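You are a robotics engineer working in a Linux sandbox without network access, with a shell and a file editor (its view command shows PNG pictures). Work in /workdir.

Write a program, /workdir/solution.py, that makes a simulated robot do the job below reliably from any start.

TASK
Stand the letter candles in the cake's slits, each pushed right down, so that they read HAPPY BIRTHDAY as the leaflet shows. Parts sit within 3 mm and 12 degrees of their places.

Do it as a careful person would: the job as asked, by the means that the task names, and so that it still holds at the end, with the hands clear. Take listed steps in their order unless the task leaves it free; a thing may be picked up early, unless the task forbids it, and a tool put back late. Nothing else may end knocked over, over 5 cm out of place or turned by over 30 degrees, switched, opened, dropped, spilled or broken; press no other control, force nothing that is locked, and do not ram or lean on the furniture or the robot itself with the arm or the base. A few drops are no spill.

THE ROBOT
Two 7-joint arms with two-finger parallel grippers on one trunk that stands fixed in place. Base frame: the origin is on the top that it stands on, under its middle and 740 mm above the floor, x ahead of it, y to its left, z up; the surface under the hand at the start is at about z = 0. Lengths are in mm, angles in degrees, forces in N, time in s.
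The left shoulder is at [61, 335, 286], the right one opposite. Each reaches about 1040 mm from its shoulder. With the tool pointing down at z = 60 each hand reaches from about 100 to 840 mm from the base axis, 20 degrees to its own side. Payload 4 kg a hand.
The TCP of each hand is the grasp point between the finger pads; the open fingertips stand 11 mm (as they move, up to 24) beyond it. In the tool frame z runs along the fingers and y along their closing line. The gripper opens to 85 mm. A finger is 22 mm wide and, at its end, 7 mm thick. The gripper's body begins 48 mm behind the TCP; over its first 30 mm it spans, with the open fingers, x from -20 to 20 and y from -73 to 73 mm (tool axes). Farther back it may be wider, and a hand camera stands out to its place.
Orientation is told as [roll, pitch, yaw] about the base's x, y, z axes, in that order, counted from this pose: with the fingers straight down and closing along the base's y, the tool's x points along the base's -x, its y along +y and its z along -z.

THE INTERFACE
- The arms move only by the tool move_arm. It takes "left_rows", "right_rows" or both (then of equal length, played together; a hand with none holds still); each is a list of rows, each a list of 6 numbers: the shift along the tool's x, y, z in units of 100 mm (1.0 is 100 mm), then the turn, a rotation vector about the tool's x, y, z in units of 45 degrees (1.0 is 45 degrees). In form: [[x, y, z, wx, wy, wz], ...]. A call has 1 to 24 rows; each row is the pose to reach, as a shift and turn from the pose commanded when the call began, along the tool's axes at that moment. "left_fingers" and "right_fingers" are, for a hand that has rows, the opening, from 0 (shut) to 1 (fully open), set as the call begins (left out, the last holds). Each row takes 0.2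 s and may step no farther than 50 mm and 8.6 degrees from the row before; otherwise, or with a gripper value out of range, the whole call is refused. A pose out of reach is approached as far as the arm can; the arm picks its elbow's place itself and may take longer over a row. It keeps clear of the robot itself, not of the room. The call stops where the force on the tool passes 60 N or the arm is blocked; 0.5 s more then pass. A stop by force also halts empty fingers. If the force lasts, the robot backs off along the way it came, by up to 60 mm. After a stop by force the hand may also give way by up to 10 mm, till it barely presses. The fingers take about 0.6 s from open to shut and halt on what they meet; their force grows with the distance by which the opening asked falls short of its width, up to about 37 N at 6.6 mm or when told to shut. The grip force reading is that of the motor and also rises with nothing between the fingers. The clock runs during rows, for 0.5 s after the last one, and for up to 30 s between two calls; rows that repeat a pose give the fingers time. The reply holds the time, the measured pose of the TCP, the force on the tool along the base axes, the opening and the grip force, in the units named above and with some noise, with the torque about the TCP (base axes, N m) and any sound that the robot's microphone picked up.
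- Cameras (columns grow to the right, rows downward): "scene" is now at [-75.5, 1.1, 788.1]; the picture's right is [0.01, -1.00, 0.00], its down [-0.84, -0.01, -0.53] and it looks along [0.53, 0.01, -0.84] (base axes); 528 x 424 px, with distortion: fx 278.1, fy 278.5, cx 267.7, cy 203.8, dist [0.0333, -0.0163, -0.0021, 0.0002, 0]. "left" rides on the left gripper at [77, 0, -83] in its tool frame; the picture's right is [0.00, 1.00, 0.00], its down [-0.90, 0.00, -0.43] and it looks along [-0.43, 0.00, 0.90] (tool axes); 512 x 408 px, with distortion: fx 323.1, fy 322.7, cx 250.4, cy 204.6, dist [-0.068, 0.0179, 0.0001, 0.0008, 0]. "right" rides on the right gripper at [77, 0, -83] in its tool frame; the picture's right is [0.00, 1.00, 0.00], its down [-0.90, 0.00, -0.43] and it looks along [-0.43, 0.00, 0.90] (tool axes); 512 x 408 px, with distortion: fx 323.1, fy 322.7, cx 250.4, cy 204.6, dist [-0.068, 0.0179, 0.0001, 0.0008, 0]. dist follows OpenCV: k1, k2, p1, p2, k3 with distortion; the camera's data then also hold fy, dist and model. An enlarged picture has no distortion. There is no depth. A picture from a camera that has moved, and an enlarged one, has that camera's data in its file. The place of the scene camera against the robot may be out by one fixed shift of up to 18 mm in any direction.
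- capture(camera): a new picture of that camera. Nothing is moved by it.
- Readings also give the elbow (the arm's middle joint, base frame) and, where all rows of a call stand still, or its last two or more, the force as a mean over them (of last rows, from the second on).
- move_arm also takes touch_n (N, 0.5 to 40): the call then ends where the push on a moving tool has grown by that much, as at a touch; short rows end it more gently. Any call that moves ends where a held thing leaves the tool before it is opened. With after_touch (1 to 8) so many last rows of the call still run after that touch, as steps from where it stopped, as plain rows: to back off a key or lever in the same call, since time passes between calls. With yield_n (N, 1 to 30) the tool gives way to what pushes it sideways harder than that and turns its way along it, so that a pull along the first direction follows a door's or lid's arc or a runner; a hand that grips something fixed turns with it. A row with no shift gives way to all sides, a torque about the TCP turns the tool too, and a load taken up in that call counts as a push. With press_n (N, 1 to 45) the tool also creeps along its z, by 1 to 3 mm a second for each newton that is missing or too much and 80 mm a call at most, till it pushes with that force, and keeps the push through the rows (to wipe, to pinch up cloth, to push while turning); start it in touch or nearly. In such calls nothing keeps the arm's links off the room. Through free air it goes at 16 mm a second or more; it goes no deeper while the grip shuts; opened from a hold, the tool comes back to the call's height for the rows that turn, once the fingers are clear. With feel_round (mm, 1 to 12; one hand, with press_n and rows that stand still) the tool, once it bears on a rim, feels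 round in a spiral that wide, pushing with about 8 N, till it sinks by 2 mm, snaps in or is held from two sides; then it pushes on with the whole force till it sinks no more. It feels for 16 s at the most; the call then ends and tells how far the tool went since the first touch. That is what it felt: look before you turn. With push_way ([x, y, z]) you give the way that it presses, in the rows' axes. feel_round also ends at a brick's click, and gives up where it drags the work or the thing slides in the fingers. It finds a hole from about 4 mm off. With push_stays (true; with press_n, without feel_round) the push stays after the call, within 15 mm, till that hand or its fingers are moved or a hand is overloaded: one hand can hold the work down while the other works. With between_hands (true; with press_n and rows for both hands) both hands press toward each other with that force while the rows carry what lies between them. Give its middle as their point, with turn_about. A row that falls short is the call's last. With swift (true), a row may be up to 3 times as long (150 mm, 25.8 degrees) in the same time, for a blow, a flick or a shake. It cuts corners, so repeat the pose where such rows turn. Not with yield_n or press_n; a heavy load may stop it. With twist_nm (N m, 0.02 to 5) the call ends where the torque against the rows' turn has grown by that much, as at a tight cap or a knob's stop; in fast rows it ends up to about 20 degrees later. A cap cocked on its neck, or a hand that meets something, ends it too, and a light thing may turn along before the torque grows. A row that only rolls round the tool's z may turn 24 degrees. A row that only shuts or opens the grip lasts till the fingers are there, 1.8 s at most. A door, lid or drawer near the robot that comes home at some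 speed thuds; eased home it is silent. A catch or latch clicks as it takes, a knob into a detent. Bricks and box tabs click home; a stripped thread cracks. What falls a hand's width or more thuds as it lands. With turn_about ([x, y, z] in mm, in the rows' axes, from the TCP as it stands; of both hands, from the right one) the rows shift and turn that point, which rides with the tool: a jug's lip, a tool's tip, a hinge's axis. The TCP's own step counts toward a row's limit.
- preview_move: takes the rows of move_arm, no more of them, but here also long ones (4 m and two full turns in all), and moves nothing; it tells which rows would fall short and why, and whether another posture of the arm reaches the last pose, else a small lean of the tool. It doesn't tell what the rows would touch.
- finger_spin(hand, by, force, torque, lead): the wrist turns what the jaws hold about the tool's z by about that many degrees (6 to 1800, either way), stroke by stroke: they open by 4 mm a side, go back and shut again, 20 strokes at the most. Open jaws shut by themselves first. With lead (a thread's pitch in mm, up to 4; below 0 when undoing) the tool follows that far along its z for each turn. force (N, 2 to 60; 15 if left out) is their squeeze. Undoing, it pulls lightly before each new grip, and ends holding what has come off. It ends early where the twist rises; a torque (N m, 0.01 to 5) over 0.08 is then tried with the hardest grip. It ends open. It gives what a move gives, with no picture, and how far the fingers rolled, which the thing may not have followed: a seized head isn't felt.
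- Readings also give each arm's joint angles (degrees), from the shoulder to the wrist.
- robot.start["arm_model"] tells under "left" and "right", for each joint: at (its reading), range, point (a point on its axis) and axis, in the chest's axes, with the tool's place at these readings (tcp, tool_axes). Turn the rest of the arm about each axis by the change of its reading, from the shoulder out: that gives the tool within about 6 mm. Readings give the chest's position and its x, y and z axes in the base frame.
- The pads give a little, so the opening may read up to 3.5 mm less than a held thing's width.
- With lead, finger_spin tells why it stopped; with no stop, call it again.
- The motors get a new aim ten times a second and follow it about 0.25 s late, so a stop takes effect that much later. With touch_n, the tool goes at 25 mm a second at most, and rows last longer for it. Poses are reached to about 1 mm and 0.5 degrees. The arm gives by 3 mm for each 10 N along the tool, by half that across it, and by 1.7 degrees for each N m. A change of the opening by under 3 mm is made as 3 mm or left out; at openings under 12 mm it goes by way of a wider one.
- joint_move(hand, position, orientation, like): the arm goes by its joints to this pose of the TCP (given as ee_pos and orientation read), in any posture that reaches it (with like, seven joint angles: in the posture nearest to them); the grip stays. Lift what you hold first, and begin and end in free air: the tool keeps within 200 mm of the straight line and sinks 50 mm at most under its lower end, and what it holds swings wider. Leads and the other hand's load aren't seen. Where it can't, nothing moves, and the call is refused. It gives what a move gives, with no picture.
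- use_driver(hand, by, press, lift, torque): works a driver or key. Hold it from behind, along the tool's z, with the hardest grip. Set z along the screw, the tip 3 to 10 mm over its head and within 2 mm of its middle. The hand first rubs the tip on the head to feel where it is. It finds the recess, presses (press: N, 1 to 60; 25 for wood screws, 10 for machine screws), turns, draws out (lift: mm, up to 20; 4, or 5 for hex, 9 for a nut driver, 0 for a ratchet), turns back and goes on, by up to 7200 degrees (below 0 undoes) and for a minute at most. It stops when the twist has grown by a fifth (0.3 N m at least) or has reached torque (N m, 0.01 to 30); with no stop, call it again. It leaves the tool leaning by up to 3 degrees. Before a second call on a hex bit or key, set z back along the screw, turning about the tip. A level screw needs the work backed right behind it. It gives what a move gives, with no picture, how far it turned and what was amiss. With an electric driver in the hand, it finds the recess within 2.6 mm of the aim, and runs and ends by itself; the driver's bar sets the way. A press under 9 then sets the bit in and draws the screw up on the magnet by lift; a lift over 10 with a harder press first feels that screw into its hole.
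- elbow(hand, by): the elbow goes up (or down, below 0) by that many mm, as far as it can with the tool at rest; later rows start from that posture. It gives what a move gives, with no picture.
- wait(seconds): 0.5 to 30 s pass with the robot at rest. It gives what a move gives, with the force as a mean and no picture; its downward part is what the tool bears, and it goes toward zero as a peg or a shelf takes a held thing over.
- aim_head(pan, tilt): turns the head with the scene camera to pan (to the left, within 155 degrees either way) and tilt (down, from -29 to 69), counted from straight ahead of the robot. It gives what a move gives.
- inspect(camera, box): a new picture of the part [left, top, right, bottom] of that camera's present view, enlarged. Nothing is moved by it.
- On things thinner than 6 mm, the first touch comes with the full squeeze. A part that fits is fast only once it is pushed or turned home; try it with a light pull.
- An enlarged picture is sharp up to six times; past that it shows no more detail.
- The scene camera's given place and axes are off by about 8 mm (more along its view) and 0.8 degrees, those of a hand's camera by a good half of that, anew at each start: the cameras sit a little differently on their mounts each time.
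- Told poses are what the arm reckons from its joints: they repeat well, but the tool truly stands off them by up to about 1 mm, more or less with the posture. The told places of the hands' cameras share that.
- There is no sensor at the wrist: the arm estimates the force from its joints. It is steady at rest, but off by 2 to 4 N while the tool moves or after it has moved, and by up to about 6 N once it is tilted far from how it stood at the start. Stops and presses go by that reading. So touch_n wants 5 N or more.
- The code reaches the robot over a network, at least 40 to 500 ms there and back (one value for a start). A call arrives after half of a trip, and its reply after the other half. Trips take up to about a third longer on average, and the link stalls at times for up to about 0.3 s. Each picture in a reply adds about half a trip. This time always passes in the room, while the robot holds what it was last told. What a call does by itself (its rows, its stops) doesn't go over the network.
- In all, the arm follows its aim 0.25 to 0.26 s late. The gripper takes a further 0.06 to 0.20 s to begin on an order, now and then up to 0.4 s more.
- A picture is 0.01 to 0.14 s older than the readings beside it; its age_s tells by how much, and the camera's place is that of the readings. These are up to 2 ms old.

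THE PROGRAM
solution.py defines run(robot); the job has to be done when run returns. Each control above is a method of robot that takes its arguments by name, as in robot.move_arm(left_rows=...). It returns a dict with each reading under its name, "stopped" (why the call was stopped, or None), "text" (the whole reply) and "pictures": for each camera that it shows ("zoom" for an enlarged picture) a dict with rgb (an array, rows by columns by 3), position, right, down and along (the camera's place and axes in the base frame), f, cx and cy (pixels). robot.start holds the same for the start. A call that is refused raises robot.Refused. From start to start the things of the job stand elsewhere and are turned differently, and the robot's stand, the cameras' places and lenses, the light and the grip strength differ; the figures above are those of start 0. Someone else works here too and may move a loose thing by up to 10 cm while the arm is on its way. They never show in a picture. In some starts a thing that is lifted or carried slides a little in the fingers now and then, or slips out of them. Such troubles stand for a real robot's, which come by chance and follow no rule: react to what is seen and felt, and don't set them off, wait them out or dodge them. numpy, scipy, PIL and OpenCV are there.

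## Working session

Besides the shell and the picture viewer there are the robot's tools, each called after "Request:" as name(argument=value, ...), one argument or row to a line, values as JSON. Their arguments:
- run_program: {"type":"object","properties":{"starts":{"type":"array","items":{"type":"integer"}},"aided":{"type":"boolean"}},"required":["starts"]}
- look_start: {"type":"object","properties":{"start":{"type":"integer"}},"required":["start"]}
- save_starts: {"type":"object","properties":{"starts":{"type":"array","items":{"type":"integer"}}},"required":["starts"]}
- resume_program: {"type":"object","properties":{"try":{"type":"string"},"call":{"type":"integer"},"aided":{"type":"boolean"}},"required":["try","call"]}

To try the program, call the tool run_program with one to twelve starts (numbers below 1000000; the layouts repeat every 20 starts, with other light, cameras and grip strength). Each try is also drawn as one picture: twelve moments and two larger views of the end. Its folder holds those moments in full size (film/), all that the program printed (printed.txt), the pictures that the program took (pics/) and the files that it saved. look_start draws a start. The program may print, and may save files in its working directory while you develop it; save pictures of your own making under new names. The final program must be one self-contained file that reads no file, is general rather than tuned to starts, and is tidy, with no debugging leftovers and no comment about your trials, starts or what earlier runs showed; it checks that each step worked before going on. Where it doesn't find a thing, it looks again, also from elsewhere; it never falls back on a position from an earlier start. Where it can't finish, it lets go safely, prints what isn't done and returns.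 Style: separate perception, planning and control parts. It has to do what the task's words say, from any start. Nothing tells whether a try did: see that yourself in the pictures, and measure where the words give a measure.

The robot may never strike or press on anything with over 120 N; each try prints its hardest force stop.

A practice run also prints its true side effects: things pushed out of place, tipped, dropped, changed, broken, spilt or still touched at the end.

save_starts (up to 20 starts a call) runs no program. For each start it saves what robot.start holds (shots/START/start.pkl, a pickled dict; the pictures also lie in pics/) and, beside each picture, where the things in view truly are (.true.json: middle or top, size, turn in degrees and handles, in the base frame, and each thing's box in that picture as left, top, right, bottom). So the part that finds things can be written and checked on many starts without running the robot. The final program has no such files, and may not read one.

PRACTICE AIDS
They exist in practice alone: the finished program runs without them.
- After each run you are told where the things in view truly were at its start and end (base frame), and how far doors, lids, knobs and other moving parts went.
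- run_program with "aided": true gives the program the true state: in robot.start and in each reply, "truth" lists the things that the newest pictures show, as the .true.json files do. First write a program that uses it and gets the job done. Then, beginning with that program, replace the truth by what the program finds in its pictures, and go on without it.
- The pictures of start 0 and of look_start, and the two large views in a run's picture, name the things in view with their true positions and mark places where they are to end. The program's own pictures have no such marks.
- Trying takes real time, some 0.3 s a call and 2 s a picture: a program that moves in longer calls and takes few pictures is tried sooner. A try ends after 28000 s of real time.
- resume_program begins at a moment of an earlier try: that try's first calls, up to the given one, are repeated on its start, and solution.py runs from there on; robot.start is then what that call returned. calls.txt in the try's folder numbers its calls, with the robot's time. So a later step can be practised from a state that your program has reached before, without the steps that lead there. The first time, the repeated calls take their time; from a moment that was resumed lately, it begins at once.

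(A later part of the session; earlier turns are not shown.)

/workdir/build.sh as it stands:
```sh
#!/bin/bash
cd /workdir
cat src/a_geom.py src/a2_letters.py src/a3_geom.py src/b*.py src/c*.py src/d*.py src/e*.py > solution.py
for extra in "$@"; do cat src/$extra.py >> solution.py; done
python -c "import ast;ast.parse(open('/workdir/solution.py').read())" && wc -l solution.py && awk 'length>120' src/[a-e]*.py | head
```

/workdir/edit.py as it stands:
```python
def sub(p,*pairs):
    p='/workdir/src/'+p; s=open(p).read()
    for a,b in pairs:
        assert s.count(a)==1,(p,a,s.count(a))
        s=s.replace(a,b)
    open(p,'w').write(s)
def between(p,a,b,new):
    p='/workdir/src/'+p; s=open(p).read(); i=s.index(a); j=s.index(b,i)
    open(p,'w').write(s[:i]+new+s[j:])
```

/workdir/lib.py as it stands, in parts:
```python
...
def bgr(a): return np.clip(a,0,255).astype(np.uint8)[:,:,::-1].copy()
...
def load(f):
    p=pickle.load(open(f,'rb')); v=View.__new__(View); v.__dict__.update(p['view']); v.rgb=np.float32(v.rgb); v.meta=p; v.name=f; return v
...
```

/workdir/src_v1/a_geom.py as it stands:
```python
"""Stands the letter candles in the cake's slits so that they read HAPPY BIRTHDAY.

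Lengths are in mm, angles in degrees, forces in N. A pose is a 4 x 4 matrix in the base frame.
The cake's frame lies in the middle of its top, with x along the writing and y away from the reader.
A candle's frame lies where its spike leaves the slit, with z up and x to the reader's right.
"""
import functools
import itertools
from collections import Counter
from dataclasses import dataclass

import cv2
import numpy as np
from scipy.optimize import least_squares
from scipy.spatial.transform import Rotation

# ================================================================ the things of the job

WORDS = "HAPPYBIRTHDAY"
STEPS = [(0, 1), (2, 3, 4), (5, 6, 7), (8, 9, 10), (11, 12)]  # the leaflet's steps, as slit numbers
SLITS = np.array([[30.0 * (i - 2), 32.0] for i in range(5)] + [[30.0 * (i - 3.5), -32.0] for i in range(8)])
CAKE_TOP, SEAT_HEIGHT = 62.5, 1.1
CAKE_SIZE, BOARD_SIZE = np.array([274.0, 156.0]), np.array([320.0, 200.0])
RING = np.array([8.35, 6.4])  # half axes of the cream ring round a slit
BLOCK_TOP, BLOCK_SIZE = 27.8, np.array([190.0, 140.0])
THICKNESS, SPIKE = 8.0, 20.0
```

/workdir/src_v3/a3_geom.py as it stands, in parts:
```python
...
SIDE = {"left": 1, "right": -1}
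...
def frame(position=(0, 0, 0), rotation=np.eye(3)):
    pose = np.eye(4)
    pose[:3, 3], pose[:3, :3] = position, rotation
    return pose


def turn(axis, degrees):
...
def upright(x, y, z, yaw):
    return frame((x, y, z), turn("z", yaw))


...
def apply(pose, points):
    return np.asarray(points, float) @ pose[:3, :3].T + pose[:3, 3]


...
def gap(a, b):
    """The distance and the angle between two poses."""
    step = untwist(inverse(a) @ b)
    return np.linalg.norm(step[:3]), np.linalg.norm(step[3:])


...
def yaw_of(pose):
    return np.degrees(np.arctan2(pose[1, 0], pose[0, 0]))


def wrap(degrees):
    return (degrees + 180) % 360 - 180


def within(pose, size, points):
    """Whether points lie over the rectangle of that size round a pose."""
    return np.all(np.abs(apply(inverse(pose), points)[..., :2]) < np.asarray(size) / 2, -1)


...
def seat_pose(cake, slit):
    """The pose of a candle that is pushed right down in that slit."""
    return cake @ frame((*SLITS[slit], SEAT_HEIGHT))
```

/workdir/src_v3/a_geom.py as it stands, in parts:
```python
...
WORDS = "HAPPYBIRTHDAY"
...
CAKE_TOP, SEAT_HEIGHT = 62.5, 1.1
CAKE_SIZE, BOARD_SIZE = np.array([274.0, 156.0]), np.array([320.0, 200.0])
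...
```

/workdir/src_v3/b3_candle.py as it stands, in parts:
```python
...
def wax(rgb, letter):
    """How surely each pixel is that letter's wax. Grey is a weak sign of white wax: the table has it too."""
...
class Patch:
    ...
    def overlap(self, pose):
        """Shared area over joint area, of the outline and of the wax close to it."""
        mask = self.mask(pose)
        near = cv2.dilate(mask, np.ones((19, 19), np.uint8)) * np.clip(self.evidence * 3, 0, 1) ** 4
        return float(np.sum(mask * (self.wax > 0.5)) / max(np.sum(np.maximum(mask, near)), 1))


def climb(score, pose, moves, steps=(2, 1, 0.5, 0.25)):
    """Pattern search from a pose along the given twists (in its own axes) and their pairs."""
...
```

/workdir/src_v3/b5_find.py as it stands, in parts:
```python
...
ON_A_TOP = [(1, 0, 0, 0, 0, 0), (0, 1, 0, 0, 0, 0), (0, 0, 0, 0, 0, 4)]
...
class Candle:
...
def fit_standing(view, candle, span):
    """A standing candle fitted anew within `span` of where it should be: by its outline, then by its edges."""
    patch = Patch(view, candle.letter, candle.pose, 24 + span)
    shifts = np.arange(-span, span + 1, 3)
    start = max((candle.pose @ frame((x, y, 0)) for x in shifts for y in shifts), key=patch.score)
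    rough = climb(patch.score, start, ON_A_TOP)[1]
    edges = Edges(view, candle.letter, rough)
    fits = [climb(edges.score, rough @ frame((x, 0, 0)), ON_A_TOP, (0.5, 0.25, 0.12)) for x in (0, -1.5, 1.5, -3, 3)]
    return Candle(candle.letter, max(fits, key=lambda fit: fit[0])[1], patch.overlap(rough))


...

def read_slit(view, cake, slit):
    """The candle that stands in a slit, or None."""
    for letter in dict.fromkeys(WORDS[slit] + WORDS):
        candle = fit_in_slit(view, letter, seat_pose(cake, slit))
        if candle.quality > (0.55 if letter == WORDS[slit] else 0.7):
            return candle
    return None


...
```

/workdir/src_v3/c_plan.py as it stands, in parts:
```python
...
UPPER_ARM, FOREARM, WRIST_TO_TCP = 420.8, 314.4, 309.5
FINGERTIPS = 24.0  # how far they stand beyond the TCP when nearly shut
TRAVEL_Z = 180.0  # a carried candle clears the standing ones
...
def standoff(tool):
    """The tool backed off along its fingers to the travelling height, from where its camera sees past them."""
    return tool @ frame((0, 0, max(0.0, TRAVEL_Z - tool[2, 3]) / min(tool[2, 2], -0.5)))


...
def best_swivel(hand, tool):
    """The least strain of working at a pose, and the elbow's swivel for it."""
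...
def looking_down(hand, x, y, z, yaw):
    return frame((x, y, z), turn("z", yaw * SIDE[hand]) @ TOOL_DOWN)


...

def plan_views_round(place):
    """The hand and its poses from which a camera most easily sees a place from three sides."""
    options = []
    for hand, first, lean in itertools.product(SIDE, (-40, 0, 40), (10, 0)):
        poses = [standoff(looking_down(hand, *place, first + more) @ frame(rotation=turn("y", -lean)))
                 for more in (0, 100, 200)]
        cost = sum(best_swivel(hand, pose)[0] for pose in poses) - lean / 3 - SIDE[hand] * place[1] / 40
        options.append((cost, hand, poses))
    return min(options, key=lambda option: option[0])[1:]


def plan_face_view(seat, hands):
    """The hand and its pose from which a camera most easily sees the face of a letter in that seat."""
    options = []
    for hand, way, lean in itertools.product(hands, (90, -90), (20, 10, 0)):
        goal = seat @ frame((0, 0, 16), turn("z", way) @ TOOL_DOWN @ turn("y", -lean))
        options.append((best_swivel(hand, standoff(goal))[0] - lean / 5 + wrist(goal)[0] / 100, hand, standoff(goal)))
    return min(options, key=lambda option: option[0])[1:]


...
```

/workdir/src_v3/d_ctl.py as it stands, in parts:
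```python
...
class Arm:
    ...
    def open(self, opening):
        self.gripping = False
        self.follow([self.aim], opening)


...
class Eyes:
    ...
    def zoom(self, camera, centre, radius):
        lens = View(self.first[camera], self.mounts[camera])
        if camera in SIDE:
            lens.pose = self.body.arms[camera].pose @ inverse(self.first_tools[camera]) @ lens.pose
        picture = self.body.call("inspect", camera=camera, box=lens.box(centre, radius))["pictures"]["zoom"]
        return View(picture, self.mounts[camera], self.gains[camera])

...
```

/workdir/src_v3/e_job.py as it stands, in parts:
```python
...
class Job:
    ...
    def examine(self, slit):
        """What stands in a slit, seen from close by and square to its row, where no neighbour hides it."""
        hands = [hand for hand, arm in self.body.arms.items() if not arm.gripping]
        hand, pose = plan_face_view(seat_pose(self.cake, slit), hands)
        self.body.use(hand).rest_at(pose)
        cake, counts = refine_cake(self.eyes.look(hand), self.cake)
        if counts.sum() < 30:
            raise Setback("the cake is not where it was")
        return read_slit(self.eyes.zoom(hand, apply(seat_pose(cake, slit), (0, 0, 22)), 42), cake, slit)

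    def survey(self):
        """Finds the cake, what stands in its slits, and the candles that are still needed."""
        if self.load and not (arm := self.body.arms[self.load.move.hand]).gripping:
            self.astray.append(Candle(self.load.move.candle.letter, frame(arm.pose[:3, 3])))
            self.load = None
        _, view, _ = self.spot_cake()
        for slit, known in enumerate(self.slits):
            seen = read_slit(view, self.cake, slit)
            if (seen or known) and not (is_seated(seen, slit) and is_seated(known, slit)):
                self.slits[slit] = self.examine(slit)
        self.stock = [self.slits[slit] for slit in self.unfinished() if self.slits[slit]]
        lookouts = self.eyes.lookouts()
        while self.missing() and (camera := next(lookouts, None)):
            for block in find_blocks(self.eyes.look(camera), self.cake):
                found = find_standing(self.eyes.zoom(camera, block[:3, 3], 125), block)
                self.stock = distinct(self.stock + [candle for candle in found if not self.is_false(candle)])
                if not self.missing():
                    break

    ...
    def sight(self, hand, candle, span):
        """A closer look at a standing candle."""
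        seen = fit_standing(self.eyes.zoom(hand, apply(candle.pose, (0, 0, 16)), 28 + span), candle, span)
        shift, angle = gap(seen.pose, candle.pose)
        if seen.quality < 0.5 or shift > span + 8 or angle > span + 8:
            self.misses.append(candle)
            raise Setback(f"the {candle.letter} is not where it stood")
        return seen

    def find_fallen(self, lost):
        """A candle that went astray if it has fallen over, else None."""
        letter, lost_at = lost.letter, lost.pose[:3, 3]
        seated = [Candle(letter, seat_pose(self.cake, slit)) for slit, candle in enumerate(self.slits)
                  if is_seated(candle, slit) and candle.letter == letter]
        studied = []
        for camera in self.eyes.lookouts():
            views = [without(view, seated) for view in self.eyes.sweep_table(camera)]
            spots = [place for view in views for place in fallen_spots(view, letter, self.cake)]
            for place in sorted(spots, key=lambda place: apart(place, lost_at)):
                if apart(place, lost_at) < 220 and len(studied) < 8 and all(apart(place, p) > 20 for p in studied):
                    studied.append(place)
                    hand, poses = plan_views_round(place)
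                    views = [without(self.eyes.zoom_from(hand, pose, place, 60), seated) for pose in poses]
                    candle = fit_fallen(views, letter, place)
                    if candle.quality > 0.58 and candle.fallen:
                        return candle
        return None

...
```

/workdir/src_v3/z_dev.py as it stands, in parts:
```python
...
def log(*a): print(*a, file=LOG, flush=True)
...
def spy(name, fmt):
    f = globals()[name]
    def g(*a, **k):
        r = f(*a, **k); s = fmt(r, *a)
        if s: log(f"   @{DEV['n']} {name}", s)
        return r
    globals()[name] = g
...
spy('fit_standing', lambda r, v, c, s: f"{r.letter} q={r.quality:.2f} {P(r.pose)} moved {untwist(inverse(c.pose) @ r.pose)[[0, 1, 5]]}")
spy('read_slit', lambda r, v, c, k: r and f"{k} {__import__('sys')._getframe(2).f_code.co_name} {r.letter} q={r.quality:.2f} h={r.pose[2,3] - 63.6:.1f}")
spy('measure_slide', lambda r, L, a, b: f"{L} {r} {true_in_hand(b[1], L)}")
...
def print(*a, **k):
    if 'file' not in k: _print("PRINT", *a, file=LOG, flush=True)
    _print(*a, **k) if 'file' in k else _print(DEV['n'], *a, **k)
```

```bash
cd /workdir && python - <<'E'
from edit import *
sub('b5_find.py',('''    fits = [climb(edges.score, rough @ frame((x, 0, 0)), ON_A_TOP, (0.5, 0.25, 0.12)) for x in (0, -1.5, 1.5, -3, 3)]
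    return Candle(candle.letter, max(fits, key=lambda fit: fit[0])[1], patch.overlap(rough))
''','''    guesses = [*(rough @ frame((x, 0, 0)) for x in (0, -1.5, 1.5, -3, 3)), candle.pose]
    pose = max((climb(edges.score, guess, ON_A_TOP, (0.5, 0.25, 0.12)) for guess in guesses), key=lambda fit: fit[0])[1]
    return Candle(candle.letter, pose, patch.overlap(pose))
'''))
E
cat > t48.py <<'E'
from lib import *
import re
out=[]
for d in sorted(glob.glob('runs/01[4789]_*')+glob.glob('runs/020_*')):
    for l in open(d+'/log.txt'):
        m=re.search(r'@(\d+) fit_standing (\w) q=([\d.]+) \((-?[\d.]+),(-?[\d.]+),(-?[\d.]+) y(-?[\d.]+)\) moved \[(.*)\]',l)
        if not m or not os.path.exists(f'{d}/v{int(m[1]):03d}_sight.pkl'): continue
        v=load(f'{d}/v{int(m[1]):03d}_sight.pkl'); c,r=v.meta['args']; span=int(r-28)
        z=float(m[6]); mv=np.array(m[8].split(),float)
        if z>100:
            R=min([turn('z',w)@turn('y',s) for s in (45,-45) for w in [90*np.sign(float(m[7]))]],key=lambda R:np.linalg.norm(c-R[:,2]*16-np.array([float(m[4]),float(m[5]),z])))
            prior=frame(c-R[:,2]*16,R)
        else: prior=upright(*c[:2],z,float(m[7])-mv[2])
        s=fit_standing(v,Candle(m[2],prior),span)
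        out.append((round(s.quality,2),float(m[3]),d[5:],m[1],m[2],span,round(z),np.round(gap(s.pose,prior),1).tolist()))
print(len(out))
for o in sorted(out)[:40]: print(o)
E
time python t48.py
```

```text
327
(0.0, 0.0, '020_start11', '342', 'R', 9, 28, [0.3, 5.0])
(0.0, 0.0, '020_start19', '117', 'H', 9, 28, [4.0, 2.5])
(0.0, 0.0, '020_start8', '115', 'P', 9, 28, [4.4, 2.0])
(0.0, 0.0, '020_start8', '615', 'A', 9, 28, [1.3, 1.0])
(0.2, 0.91, '019_start0', '495', 'H', 9, 255, [0.7, 2.5])
(0.25, 0.48, '019_start6', '613', 'T', 3, 28, [2.2, 0.5])
(0.25, 0.9, '019_start0', '497', 'H', 3, 255, [9.1, 4.5])
(0.29, 0.94, '020_start11', '320', 'I', 3, 254, [3.0, 0.5])
(0.37, 0.55, '019_start6', '566', 'T', 9, 28, [17.8, 11.5])
(0.44, 0.52, '019_start6', '568', 'T', 3, 28, [11.3, 0.5])
(0.48, 0.51, '019_start6', '528', 'T', 3, 28, [1.7, 2.0])
(0.48, 0.94, '020_start19', '365', 'I', 9, 255, [3.9, 2.4])
(0.48, 0.95, '020_start11', '318', 'I', 9, 254, [3.8, 1.4])
(0.5, 0.95, '020_start19', '367', 'I', 3, 255, [3.1, 6.5])
(0.52, 0.55, '019_start6', '526', 'T', 9, 28, [27.7, 71.5])
(0.54, 0.56, '019_start6', '611', 'T', 9, 28, [18.6, 18.5])
(0.61, 0.61, '020_start19', '394', 'B', 3, 28, [0.5, 0.0])
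(0.63, 0.63, '020_start11', '395', 'B', 3, 28, [0.1, 0.5])
(0.66, 0.65, '014_start219', '210', 'B', 3, 28, [0.3, 1.4])
(0.66, 0.65, '020_start8', '324', 'B', 3, 28, [0.3, 0.5])
(0.67, 0.68, '019_start2', '396', 'B', 9, 28, [0.6, 2.0])
(0.67, 0.9, '017_start0', '282', 'P', 9, 28, [10.4, 1.5])
(0.7, 0.71, '019_start0', '301', 'B', 9, 28, [1.2, 0.5])
(0.71, 0.71, '020_start11', '393', 'B', 9, 28, [0.7, 2.5])
(0.71, 0.73, '019_start2', '398', 'B', 3, 28, [0.3, 0.0])
(0.71, 0.78, '017_start0', '284', 'P', 3, 28, [1.3, 4.0])
(0.72, 0.74, '019_start0', '303', 'B', 3, 28, [0.2, 0.0])
(0.75, 0.76, '018_start2', '564', 'I', 3, 70, [0.4, 1.0])
(0.77, 0.8, '014_start219', '208', 'B', 9, 28, [1.2, 0.5])
(0.77, 0.81, '018_start2', '562', 'I', 9, 70, [3.7, 2.0])
(0.78, 0.79, '020_start19', '392', 'B', 9, 28, [0.3, 1.0])
(0.78, 0.8, '014_start203', '206', 'B', 3, 28, [0.3, 0.5])
(0.81, 0.81, '019_start2', '103', 'H', 3, 254, [0.6, 0.5])
(0.81, 0.83, '017_start0', '300', 'P', 3, 28, [3.6, 1.0])
(0.83, 0.86, '019_start0', '176', 'P', 9, 255, [1.5, 0.5])
(0.83, 0.91, '017_start0', '368', 'P', 3, 28, [3.7, 0.5])
(0.84, 0.83, '017_start0', '366', 'P', 9, 28, [10.3, 11.5])
(0.84, 0.85, '017_start0', '298', 'P', 9, 28, [11.9, 10.5])
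(0.85, 0.85, '014_start201', '240', 'H', 9, 28, [0.7, 1.0])
(0.85, 0.85, '017_start0', '445', 'P', 3, 28, [3.5, 4.5])
real	0m39.911s
user	0m35.593s
sys	0m0.910s
```

```bash
cd /workdir && cat > t47.py <<'E'
from lib import *
ims=[];ws=[]
for n in ('020_start19/v394','020_start11/v395','014_start219/v210','020_start8/v324'):
    v=load(f'runs/{n}_sight.pkl'); im=bgr(v.rgb); ims.append(cv2.resize(im,(320,320))); ws.append(cv2.resize(bgr(np.repeat(255*wax(v.rgb,'B')[...,None],3,2)),(320,320)))
    h,w=v.rgb.shape[:2]
    hsv=cv2.cvtColor(v.rgb,cv2.COLOR_RGB2HSV)
    print(n,[np.round(hsv[int(h*f),w//2],2).tolist() for f in (0.25,0.35,0.45,0.55,0.65,0.75)])
cv2.imwrite('my/d11.png',np.vstack([np.hstack(ims),np.hstack(ws)]))
E
python t47.py; grep -h "fit_standing" runs/01[0-4]*/log.txt | sed 's/.*fit_standing \(.\) q=\([0-9.]*\).*/\1 \2/' | sort | awk '{a[$1]=a[$1]" "$2; n[$1]++} END{for(k in a) print k, n[k], substr(a[k],1,60)}'
```

```text
020_start19/v394 [[28.239999771118164, 0.5199999809265137, 33.0], [220.0, 0.3400000035762787, 44.0], [217.13999938964844, 0.7599999904632568, 55.0], [220.0, 0.15000000596046448, 59.0], [220.0, 0.6899999976158142, 91.0], [32.43000030517578, 0.4000000059604645, 92.0]]
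020_start11/v395 [[33.0, 0.6200000047683716, 32.0], [227.3699951171875, 0.3499999940395355, 54.0], [211.42999267578125, 0.7099999785423279, 59.0], [210.0, 0.14000000059604645, 59.0], [215.13999938964844, 0.6899999976158142, 101.0], [35.220001220703125, 0.36000001430511475, 127.0]]
014_start219/v210 [[33.0, 0.47999998927116394, 42.0], [227.3699951171875, 0.3700000047683716, 52.0], [215.22000122070312, 0.6899999976158142, 67.0], [120.0, 0.019999999552965164, 50.0], [216.6699981689453, 0.6800000071525574, 106.0], [35.709999084472656, 0.3799999952316284, 112.0]]
020_start8/v324 [[35.0, 0.4399999976158142, 54.0], [234.0, 0.1899999976158142, 53.0], [215.1199951171875, 0.7099999785423279, 58.0], [216.0, 0.6600000262260437, 68.0], [217.05999755859375, 0.7099999785423279, 96.0], [34.5, 0.41999998688697815, 96.0]]
A 106  0.68 0.71 0.72 0.78 0.78 0.80 0.90 0.90 0.91 0.91 0.91 0.92
B 50  0.64 0.64 0.65 0.65 0.65 0.65 0.67 0.71 0.71 0.76 0.76 0.77
P 100  0.91 0.92 0.92 0.93 0.93 0.93 0.93 0.93 0.93 0.93 0.94 0.94
D 50  0.92 0.95 0.95 0.95 0.96 0.96 0.96 0.96 0.96 0.97 0.97 0.97
R 52  0.70 0.75 0.76 0.77 0.86 0.88 0.93 0.93 0.93 0.93 0.94 0.94
T 50  0.90 0.90 0.91 0.92 0.92 0.92 0.93 0.93 0.93 0.93 0.93 0.93
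H 102  0.82 0.83 0.85 0.85 0.86 0.86 0.87 0.87 0.88 0.88 0.88 0.88
I 60  0.78 0.82 0.84 0.87 0.87 0.88 0.88 0.89 0.90 0.92 0.93 0.94
Y 104  0.86 0.87 0.90 0.91 0.91 0.91 0.91 0.91 0.91 0.91 0.92 0.92
```

View /workdir/my/d11.png

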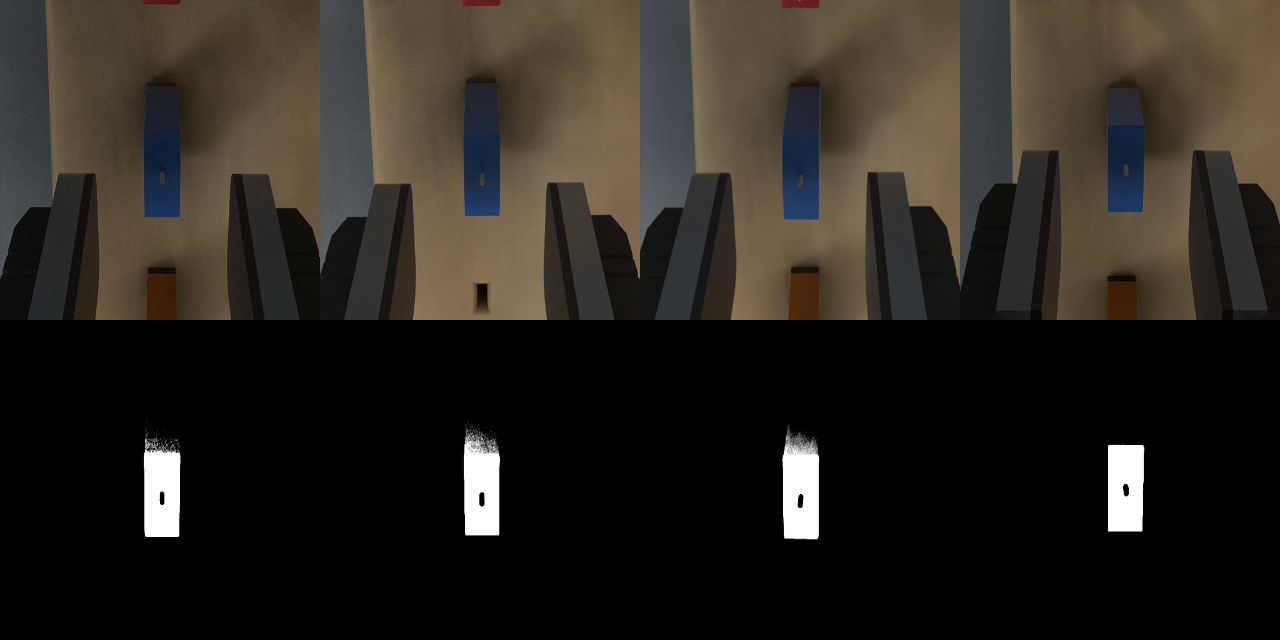

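```bash
cd /workdir && python - <<'E'
from edit import *
sub('e_job.py',('seen.quality < 0.5 or','seen.quality < 0.42 or'),
('''        return read_slit(self.eyes.zoom(hand, apply(seat_pose(cake, slit), (0, 0, 22)), 42), cake, slit)
''','''        return read_slit(self.eyes.zoom(hand, apply(seat_pose(cake, slit), (0, 0, 22)), 42), cake, slit, 0.66)
'''),
('seen = read_slit(view, self.cake, slit)','seen = read_slit(view, self.cake, slit, 0.55)'),
('hand, poses = plan_views_round(place)','hand, poses = plan_views_round(place, self.cake)'))
sub('b5_find.py',('''def read_slit(view, cake, slit):
    """The candle that stands in a slit, or None."""''','''def read_slit(view, cake, slit, least):
    """The candle that stands in a slit, or None; the letter that belongs there has to fit with the `least` quality."""'''),
('(0.55 if letter == WORDS[slit] else 0.7)','(least if letter == WORDS[slit] else 0.7)'))
between('c_plan.py','def plan_views_round','def plan_face_view','''def hidden(place, tool, cake):
    """Whether the cake stands between a place and a hand's camera."""
    line = np.linspace(place, apply(tool, HAND_CAMERA), 60)
    return np.any(within(cake, CAKE_SIZE + 6, line) & (line[:, 2] < CAKE_TOP + 4))


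def plan_views_round(place, cake):
    """The hand and its poses from which a camera most easily sees a place from three sides."""
    options = []
    for hand, first, spread, lean in itertools.product(SIDE, range(-40, 121, 40), (100, 70, 50), (10, 0)):
        poses = [standoff(looking_down(hand, *place, first + k * spread) @ frame(rotation=turn("y", -lean)))
                 for k in range(3)]
        cost = sum(best_swivel(hand, pose)[0] + 40 * hidden(place, pose, cake) for pose in poses)
        options.append((cost - spread / 5 - lean / 3 - SIDE[hand] * place[1] / 40, hand, poses))
    return min(options, key=lambda option: option[0])[1:]


''')
sub('c_plan.py',('FINGERTIPS = 24.0','HAND_CAMERA = (77, 0, -83)  # in the tool\'s frame\nFINGERTIPS = 24.0'))
sub('z_dev.py',("spy('read_slit', lambda r, v, c, k:","spy('read_slit', lambda r, v, c, k, *a:"))
E
cat > t48.py <<'E'
from lib import *
import re,time
out=[]
for d in sorted(glob.glob('runs/01[89]_*')+glob.glob('runs/020_*')):
    for l in open(d+'/log.txt'):
        m=re.search(r'@(\d+) fit_standing (\w) q=([\d.]+) \((-?[\d.]+),(-?[\d.]+),(-?[\d.]+) y(-?[\d.]+)\) moved \[(.*)\]',l)
        if not m or not os.path.exists(f'{d}/v{int(m[1]):03d}_sight.pkl'): continue
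        z=float(m[6])
        if z<100: continue
        v=load(f'{d}/v{int(m[1]):03d}_sight.pkl'); c,r=v.meta['args']; span=int(r-28)
        up=c-np.array([float(m[4]),float(m[5]),z]); base=turn('x',-45*np.sign(up[1]))
        best=None
        for w in (0,90,180,270):
            R=base@turn('z',w); prior=frame(c-R[:,2]*16,R)
            s=fit_standing(v,Candle(m[2],prior),span)
            if not best or s.quality>best[0].quality: best=s,prior
        s,prior=best
        print((round(s.quality,2),float(m[3]),d[5:],m[1],m[2],span,round(z),np.round(gap(s.pose,prior),1).tolist()))
cake=upright(337,-116,62.5,-92)
for p in [(271,38,18),(245,-100,18),(300,-270,18),(337,-100,70),(170,150,18),(430,-100,18)]:
    t=time.time(); h,ps=plan_views_round(np.array(p,float),cake)
    print(p,h,[(round(wrap(yaw_of(q)+180)),bool(hidden(np.array(p,float),q,cake)),round(best_swivel(h,q)[0])) for q in ps],round(time.time()-t,1))
E
time python t48.py
```

```text
(0.87, 0.94, '018_start2', '322', 'Y', 9, 253, [1.9, 90.0])
(0.86, 0.9, '018_start2', '324', 'Y', 3, 254, [1.0, 0.0])
(0.83, 0.86, '019_start0', '176', 'P', 9, 255, [1.5, 0.5])
(0.93, 0.93, '019_start0', '178', 'P', 3, 256, [0.4, 0.5])
(0.91, 0.91, '019_start0', '495', 'H', 9, 255, [1.5, 1.0])
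(0.9, 0.9, '019_start0', '497', 'H', 3, 255, [0.1, 1.0])
(0.86, 0.88, '019_start2', '101', 'H', 9, 254, [1.0, 0.5])
(0.81, 0.81, '019_start2', '103', 'H', 3, 254, [0.6, 0.5])
(0.92, 0.95, '019_start2', '223', 'Y', 9, 255, [1.0, 89.5])
(0.9, 0.9, '019_start2', '225', 'Y', 3, 255, [0.7, 90.5])
(0.92, 0.91, '019_start2', '372', 'R', 9, 254, [1.4, 0.0])
(0.93, 0.91, '019_start2', '374', 'R', 3, 254, [0.6, 0.5])
(0.89, 0.9, '019_start6', '192', 'P', 9, 254, [1.2, 90.0])
(0.88, 0.89, '019_start6', '194', 'P', 3, 254, [0.5, 0.0])
(0.93, 0.95, '020_start11', '318', 'I', 9, 254, [1.6, 0.5])
(0.93, 0.94, '020_start11', '320', 'I', 3, 254, [0.6, 89.5])
(0.93, 0.92, '020_start19', '91', 'A', 9, 254, [0.3, 86.0])
(0.89, 0.89, '020_start19', '93', 'A', 3, 254, [0.8, 87.5])
(0.95, 0.94, '020_start19', '253', 'P', 9, 254, [0.9, 0.5])
(0.9, 0.92, '020_start19', '255', 'P', 3, 254, [0.6, 0.5])
(0.93, 0.94, '020_start19', '365', 'I', 9, 255, [1.1, 0.0])
(0.93, 0.95, '020_start19', '367', 'I', 3, 255, [0.3, 0.5])
(0.93, 0.9, '020_start8', '179', 'P', 9, 254, [0.6, 98.0])
(0.9, 0.9, '020_start8', '181', 'P', 3, 255, [0.3, 82.5])
(0.96, 0.96, '020_start8', '276', 'R', 9, 255, [0.9, 0.0])
(0.96, 0.97, '020_start8', '278', 'R', 3, 256, [0.5, 0.0])
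(0.89, 0.89, '020_start8', '427', 'D', 9, 254, [0.6, 0.0])
(0.91, 0.95, '020_start8', '429', 'D', 3, 253, [0.7, 0.5])
(0.89, 0.9, '020_start8', '481', 'D', 9, 254, [0.5, 90.0])
(0.92, 0.95, '020_start8', '483', 'D', 3, 253, [0.8, 0.0])
(0.88, 0.89, '020_start8', '535', 'D', 9, 253, [1.4, 90.5])
(0.91, 0.94, '020_start8', '537', 'D', 3, 253, [0.7, 0.5])
(271, 38, 18) right [(0, False, 0), (-100, False, 0), (160, False, 0)] 0.1
(245, -100, 18) right [(-40, False, 0), (-140, False, 0), (120, False, 0)] 0.1
(300, -270, 18) right [(-40, False, 0), (-140, False, 0), (120, False, 0)] 0.2
(337, -100, 70) right [(0, False, 0), (-100, False, 0), (160, False, 0)] 0.1
(170, 150, 18) left [(40, False, 0), (110, False, 0), (-180, False, 0)] 0.2
(430, -100, 18) right [(-80, False, 0), (-180, False, 0), (80, False, 0)] 0.1
real	0m17.556s
user	0m16.276s
sys	0m0.369s
```

```bash
cd /workdir && ./build.sh && python - <<'E'
import ast,re
s=open('solution.py').read(); t=ast.parse(s)
names=[]
for n in ast.walk(t):
    if isinstance(n,(ast.FunctionDef,ast.ClassDef)): names.append(n.name)
for n in t.body:
    if isinstance(n,ast.Assign):
        for x in ast.walk(n.targets[0]):
            if isinstance(x,ast.Name): names.append(x.id)
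print('used once:',[n for n in set(names) if len(re.findall(r'\b'+n+r'\b',s))<2])
print(max(map(len,s.split('\n'))))
E
python -m pyflakes solution.py 2>&1 | head; grep -n -i "open(\|pickle\|truth\|start [0-9]\|trial" solution.py; ./build.sh z_dev z_lose z_move
```

```text
1421 solution.py
used once: []
120
python3.13: No module named pyflakes
1010:            self.open(opening)
1014:    def open(self, opening):
1278:        holder.open(PICK_OPENING)
1335:        arm.open(arm.reading("finger_gap") + RELEASE_GAP)
1527 solution.py
```

Request:
run_program(
  starts=[11,8,5],
  aided=true,
)

```text
start 11: the program ran to its end; ended at 992 s after 548 calls; force stops 0; side effects: none; picture: runs/021_start11/film.png
truly, at the start (base frame, mm): birthday cake middle [338.0, -116.0, 34.0], turned -92.0 degrees; red letter candle middle [338.0, 243.0, 34.0], turned -90.0 degrees; yellow letter candle middle [338.0, 199.0, 34.0], turned -90.0 degrees; pink letter candle middle [338.0, 155.0, 34.0], turned -90.0 degrees; red letter candle middle [258.0, 243.0, 34.0], turned -90.0 degrees; blue letter candle middle [258.0, 199.0, 34.0], turned -90.0 degrees; orange letter candle middle [258.0, 155.0, 34.0], turned -90.0 degrees; yellow letter candle middle [325.0, -397.0, 34.0], turned -94.0 degrees; white letter candle middle [322.0, -441.0, 34.0], turned -94.0 degrees; purple letter candle middle [319.0, -485.0, 34.0], turned -94.0 degrees; orange letter candle middle [316.0, -528.0, 34.0], turned -94.0 degrees; teal letter candle middle [245.0, -391.0, 34.0], turned -94.0 degrees; green letter candle middle [242.0, -435.0, 34.0], turned -94.0 degrees; candle leaflet middle [576.0, 160.0, 133.0], turned -88.0 degrees; light switch rocker middle [685.0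, 270.0, 453.0], turned to 7.0 degrees (shut -7.0, open 7.0); icing leaflet middle [587.0, -353.0, 133.0], turned -90.0 degrees
truly, at the end (base frame, mm): birthday cake middle [338.0, -116.0, 34.0], turned -92.0 degrees; red letter candle middle [372.0, -57.0, 70.0], turned -92.0 degrees; yellow letter candle middle [370.0, -117.0, 70.0], turned -92.0 degrees; pink letter candle middle [308.0, -71.0, 70.0], turned -92.0 degrees; green letter candle middle [368.0, -177.0, 70.0], turned -92.0 degrees; red letter candle middle [306.0, -130.0, 70.0], turned -92.0 degrees; blue letter candle middle [310.0, -10.0, 70.0], turned -92.0 degrees; orange letter candle middle [371.0, -88.0, 70.0], turned -92.0 degrees; yellow letter candle middle [369.0, -147.0, 70.0], turned -92.0 degrees; white letter candle middle [304.0, -160.0, 70.0], turned -91.0 degrees; purple letter candle middle [309.0, -40.0, 70.0], turned -92.0 degrees; orange letter candle middle [337.0, -412.0, 32.0], turned -25.0 degrees; teal letter candle middle [306.0, -100.0, 70.0], turned -92.0 degrees; green letter candle middle [303.0, -220.0, 70.0], turned -92.0 degrees; walnut candle block middle [277.0, -459.0, 14.0], turned -94.0 degrees; teal t-shirt middle [379.0, -755.0, 35.0], its own corners (two of the hem, then the upper outer ends) [[460.0, -760.0, 2.0], [384.0, -778.0, 1.0], [363.0, -657.0, 1.0], [440.0, -828.0, 3.0]], the middle of its top edge [287.0, -703.0, 2.0], 17% lying open
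truly, parts that move: light switch rocker turns from -7 (shut) to 7 (open) degrees: 7 at the start, 7 to 7 on the way, 7 at the end
59 dev: letting go of H [365.4  -8.   57.7]
61 Looking again: the candle is not in the fingers.
133 dev: letting go of A [ 327.4 -426.3   36.1]
135 Looking again: the candle is not in the fingers.
155 Looking again: there is no room to take the fallen A.
174 Looking again: there is no room to take the fallen A.
193 Looking again: there is no room to take the fallen A.
212 Looking again: there is no room to take the fallen A.
334 dev: cake belief moved 38 2
346 Looking again: the slit for the R is not where it was.
366 dev: block belief moved 67 -7
369 Looking again: the B is not where it stood.
398 dev: block belief moved 69 -2
404 Looking again: the D is not where it stood.
431 dev: cake belief moved 84 -7
442 dev: letting go of H [276.9 153.6  35.2]
444 Looking again: the candle is not in the fingers.
548 Not done: A (slit 12).

start 8: the program ran to its end; ended at 2106 s after 1015 calls; force stops 0; side effects: none; picture: runs/021_start8/film.png
truly, at the start (base frame, mm): birthday cake middle [256.0, -73.0, 34.0], turned -73.0 degrees; red letter candle middle [288.0, 293.0, 34.0], turned -90.0 degrees; yellow letter candle middle [288.0, 249.0, 34.0], turned -90.0 degrees; pink letter candle middle [288.0, 205.0, 34.0], turned -90.0 degrees; green letter candle middle [288.0, 161.0, 34.0], turned -90.0 degrees; red letter candle middle [208.0, 293.0, 34.0], turned -90.0 degrees; blue letter candle middle [208.0, 249.0, 34.0], turned -90.0 degrees; orange letter candle middle [208.0, 205.0, 34.0], turned -90.0 degrees; yellow letter candle middle [265.0, -319.0, 34.0], turned -87.0 degrees; white letter candle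 middle [268.0, -363.0, 34.0], turned -87.0 degrees; purple letter candle middle [270.0, -407.0, 34.0], turned -87.0 degrees; orange letter candle middle [273.0, -451.0, 34.0], turned -87.0 degrees; teal letter candle middle [185.0, -324.0, 34.0], turned -87.0 degrees; green letter candle middle [188.0, -368.0, 34.0], turned -87.0 degrees; icing leaflet middle [537.0, -303.0, 133.0], turned -90.0 degrees; candle leaflet middle [517.0, 145.0, 133.0], turned -91.0 degrees
truly, at the end (base frame, mm): birthday cake middle [256.0, -73.0, 34.0], turned -73.0 degrees; red letter candle middle [269.0, -6.0, 70.0], turned -72.0 degrees; yellow letter candle middle [287.0, -63.0, 70.0], turned -73.0 degrees; pink letter candle middle [213.0, -40.0, 70.0], turned -73.0 degrees; green letter candle middle [305.0, -121.0, 70.0], turned -73.0 degrees; red letter candle middle [207.0, 294.0, 34.0], turned -88.0 degrees; blue letter candle middle [195.0, 17.0, 70.0], turned -73.0 degrees; orange letter candle middle [207.0, 205.0, 34.0], turned -90.0 degrees; yellow letter candle middle [296.0, -92.0, 70.0], turned -73.0 degrees; white letter candle middle [239.0, -126.0, 70.0], turned -73.0 degrees; purple letter candle middle [204.0, -11.0, 70.0], turned -73.0 degrees; orange letter candle middle [278.0, -35.0, 70.0], turned -73.0 degrees; teal letter candle middle [224.0, -77.0, 71.0], turned -110.0 degrees; green letter candle middle [187.0, -368.0, 34.0], turned -87.0 degrees; teal t-shirt middle [329.0, -705.0, 35.0], its own corners (two of the hem, then the upper outer ends) [[410.0, -709.0, 2.0], [334.0, -728.0, 1.0], [313.0, -607.0, 1.0], [390.0, -778.0, 3.0]], the middle of its top edge [237.0, -652.0, 2.0], 17% lying open; red tea towel middle [267.0, 446.0, 23.0], its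 own corners [[150.0, 516.0, 35.0], [175.0, 364.0, 53.0], [369.0, 374.0, 39.0], [386.0, 511.0, 16.0]], 21% lying open
47 dev: block belief moved 85 -4
49 Looking again: the A is not where it stood.
55 dev: cake belief moved 33 2
65 dev: letting go of A [ 272.7 -298.1   42. ]
67 Looking again: the candle is not in the fingers.
208 dev: cake belief moved 34 -2
219 dev: letting go of R [202.7 -37.2  60. ]
221 Looking again: the candle is not in the fingers.
283 dev: insertion took 13 calls [-2.8  0.1  1.7]
395 dev: letting go of H [228.3 -52.1  59.5]
397 Looking again: the candle is not in the fingers.
506 Looking again: the slit for the H is not where it was.
535 Looking again: the slit for the H is not where it was.
603 dev: block belief moved 6 -5
615 Looking again: the slit for the H is not where it was.
645 Looking again: the slit for the H is not where it was.
725 Looking again: the slit for the H is not where it was.
755 Looking again: the slit for the H is not where it was.
836 Looking again: the slit for the H is not where it was.
865 Looking again: the slit for the H is not where it was.
944 Looking again: the slit for the H is not where it was.
973 Looking again: the slit for the H is not where it was.
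1015 Not done: T (slit 9), H (slit 10), A (slit 12), Y (slit 13).

start 5: the program ran to its end; ended at 2663 s after 1256 calls; force stops 0; side effects: none; picture: runs/021_start5/film.png
truly, at the start (base frame, mm): birthday cake middle [267.0, 35.0, 34.0], turned 104.0 degrees; red letter candle middle [288.0, 393.0, 34.0], turned -90.0 degrees; yellow letter candle middle [288.0, 349.0, 34.0], turned -90.0 degrees; pink letter candle middle [288.0, 305.0, 34.0], turned -90.0 degrees; green letter candle middle [288.0, 261.0, 34.0], turned -90.0 degrees; red letter candle middle [208.0, 393.0, 34.0], turned -90.0 degrees; blue letter candle middle [208.0, 349.0, 34.0], turned -90.0 degrees; orange letter candle middle [208.0, 305.0, 34.0], turned -90.0 degrees; yellow letter candle middle [259.0, -210.0, 34.0], turned -79.0 degrees; white letter candle middle [267.0, -254.0, 34.0], turned -79.0 degrees; purple letter candle middle [275.0, -297.0, 34.0], turned -79.0 degrees; orange letter candle middle [283.0, -340.0, 34.0], turned -79.0 degrees; teal letter candle middle [180.0, -225.0, 34.0], turned -79.0 degrees; green letter candle middle [188.0, -268.0, 34.0], turned -79.0 degrees; candle leaflet middle [527.0, 242.0, 133.0], turned -88.0 degrees; icing leaflet middle [537.0, -203.0, 133.0], turned -90.0 degrees
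truly, at the end (base frame, mm): birthday cake middle [268.0, 36.0, 34.0], turned 104.0 degrees; red letter candle middle [252.0, -31.0, 70.0], turned 104.0 degrees; yellow letter candle middle [258.0, 212.0, 26.0], turned 78.0 degrees; pink letter candle middle [310.0, 0.0, 70.0], turned 104.0 degrees; green letter candle middle [222.0, 86.0, 70.0], turned 104.0 degrees; red letter candle middle [295.0, 58.0, 70.0], turned 104.0 degrees; blue letter candle middle [324.0, -58.0, 70.0], turned 104.0 degrees; orange letter candle middle [281.0, 116.0, 70.0], turned 104.0 degrees; yellow letter candle middle [237.0, 27.0, 70.0], turned 104.0 degrees; white letter candle middle [287.0, 87.0, 70.0], turned 104.0 degrees; purple letter candle middle [317.0, -29.0, 70.0], turned -76.0 degrees; orange letter candle middle [244.0, -2.0, 70.0], turned 104.0 degrees; teal letter candle middle [254.0, 278.0, 32.0], turned -1.0 degrees; green letter candle middle [273.0, 145.0, 70.0], turned 104.0 degrees; teal t-shirt middle [329.0, -605.0, 35.0], its own corners (two of the hem, then the upper outer ends) [[410.0, -609.0, 2.0], [334.0, -628.0, 1.0], [313.0, -507.0, 1.0], [390.0, -678.0, 3.0]], the middle of its top edge [237.0, -552.0, 2.0], 17% lying open; red tea towel middle [267.0, 546.0, 23.0], its own corners [[150.0, 616.0, 35.0], [175.0, 464.0, 53.0], [369.0, 474.0, 39.0], [386.0, 611.0, 16.0]], 21% lying open
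145 dev: letting go of P [250.7 163.4  50.5]
147 Looking again: the candle is not in the fingers.
176 Looking again: there is no room to take the fallen P.
223 Looking again: there is no room to take the fallen P.
282 Looking again: there is no room to take the fallen P.
397 dev: letting go of I [ 289.8 -199.    40.8]
399 Looking again: the candle is not in the fingers.
479 dev: block belief moved 19 -3
487 Looking again: the B is not where it stood.
521 dev: cake belief moved 15 5
533 Looking again: the slit for the B is not where it was.
578 dev: cake belief moved 61 -4
591 Looking again: the slit for the D is not where it was.
649 dev: letting go of T [261.9 -53.2  51.9]
651 Looking again: the candle is not in the fingers.
942 Looking again: the T is not where it stood.
984 Looking again: the fingers didn't shut on the candle as they should.
1017 dev: block belief moved 8 -1
1025 Looking again: the fingers didn't shut on the candle as they should.
1169 Looking again: the T is not where it stood.
1211 Looking again: the fingers didn't shut on the candle as they should.
1254 Looking again: the fingers didn't shut on the candle as they should.
1256 Not done: P (slit 4), T (slit 9).
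```

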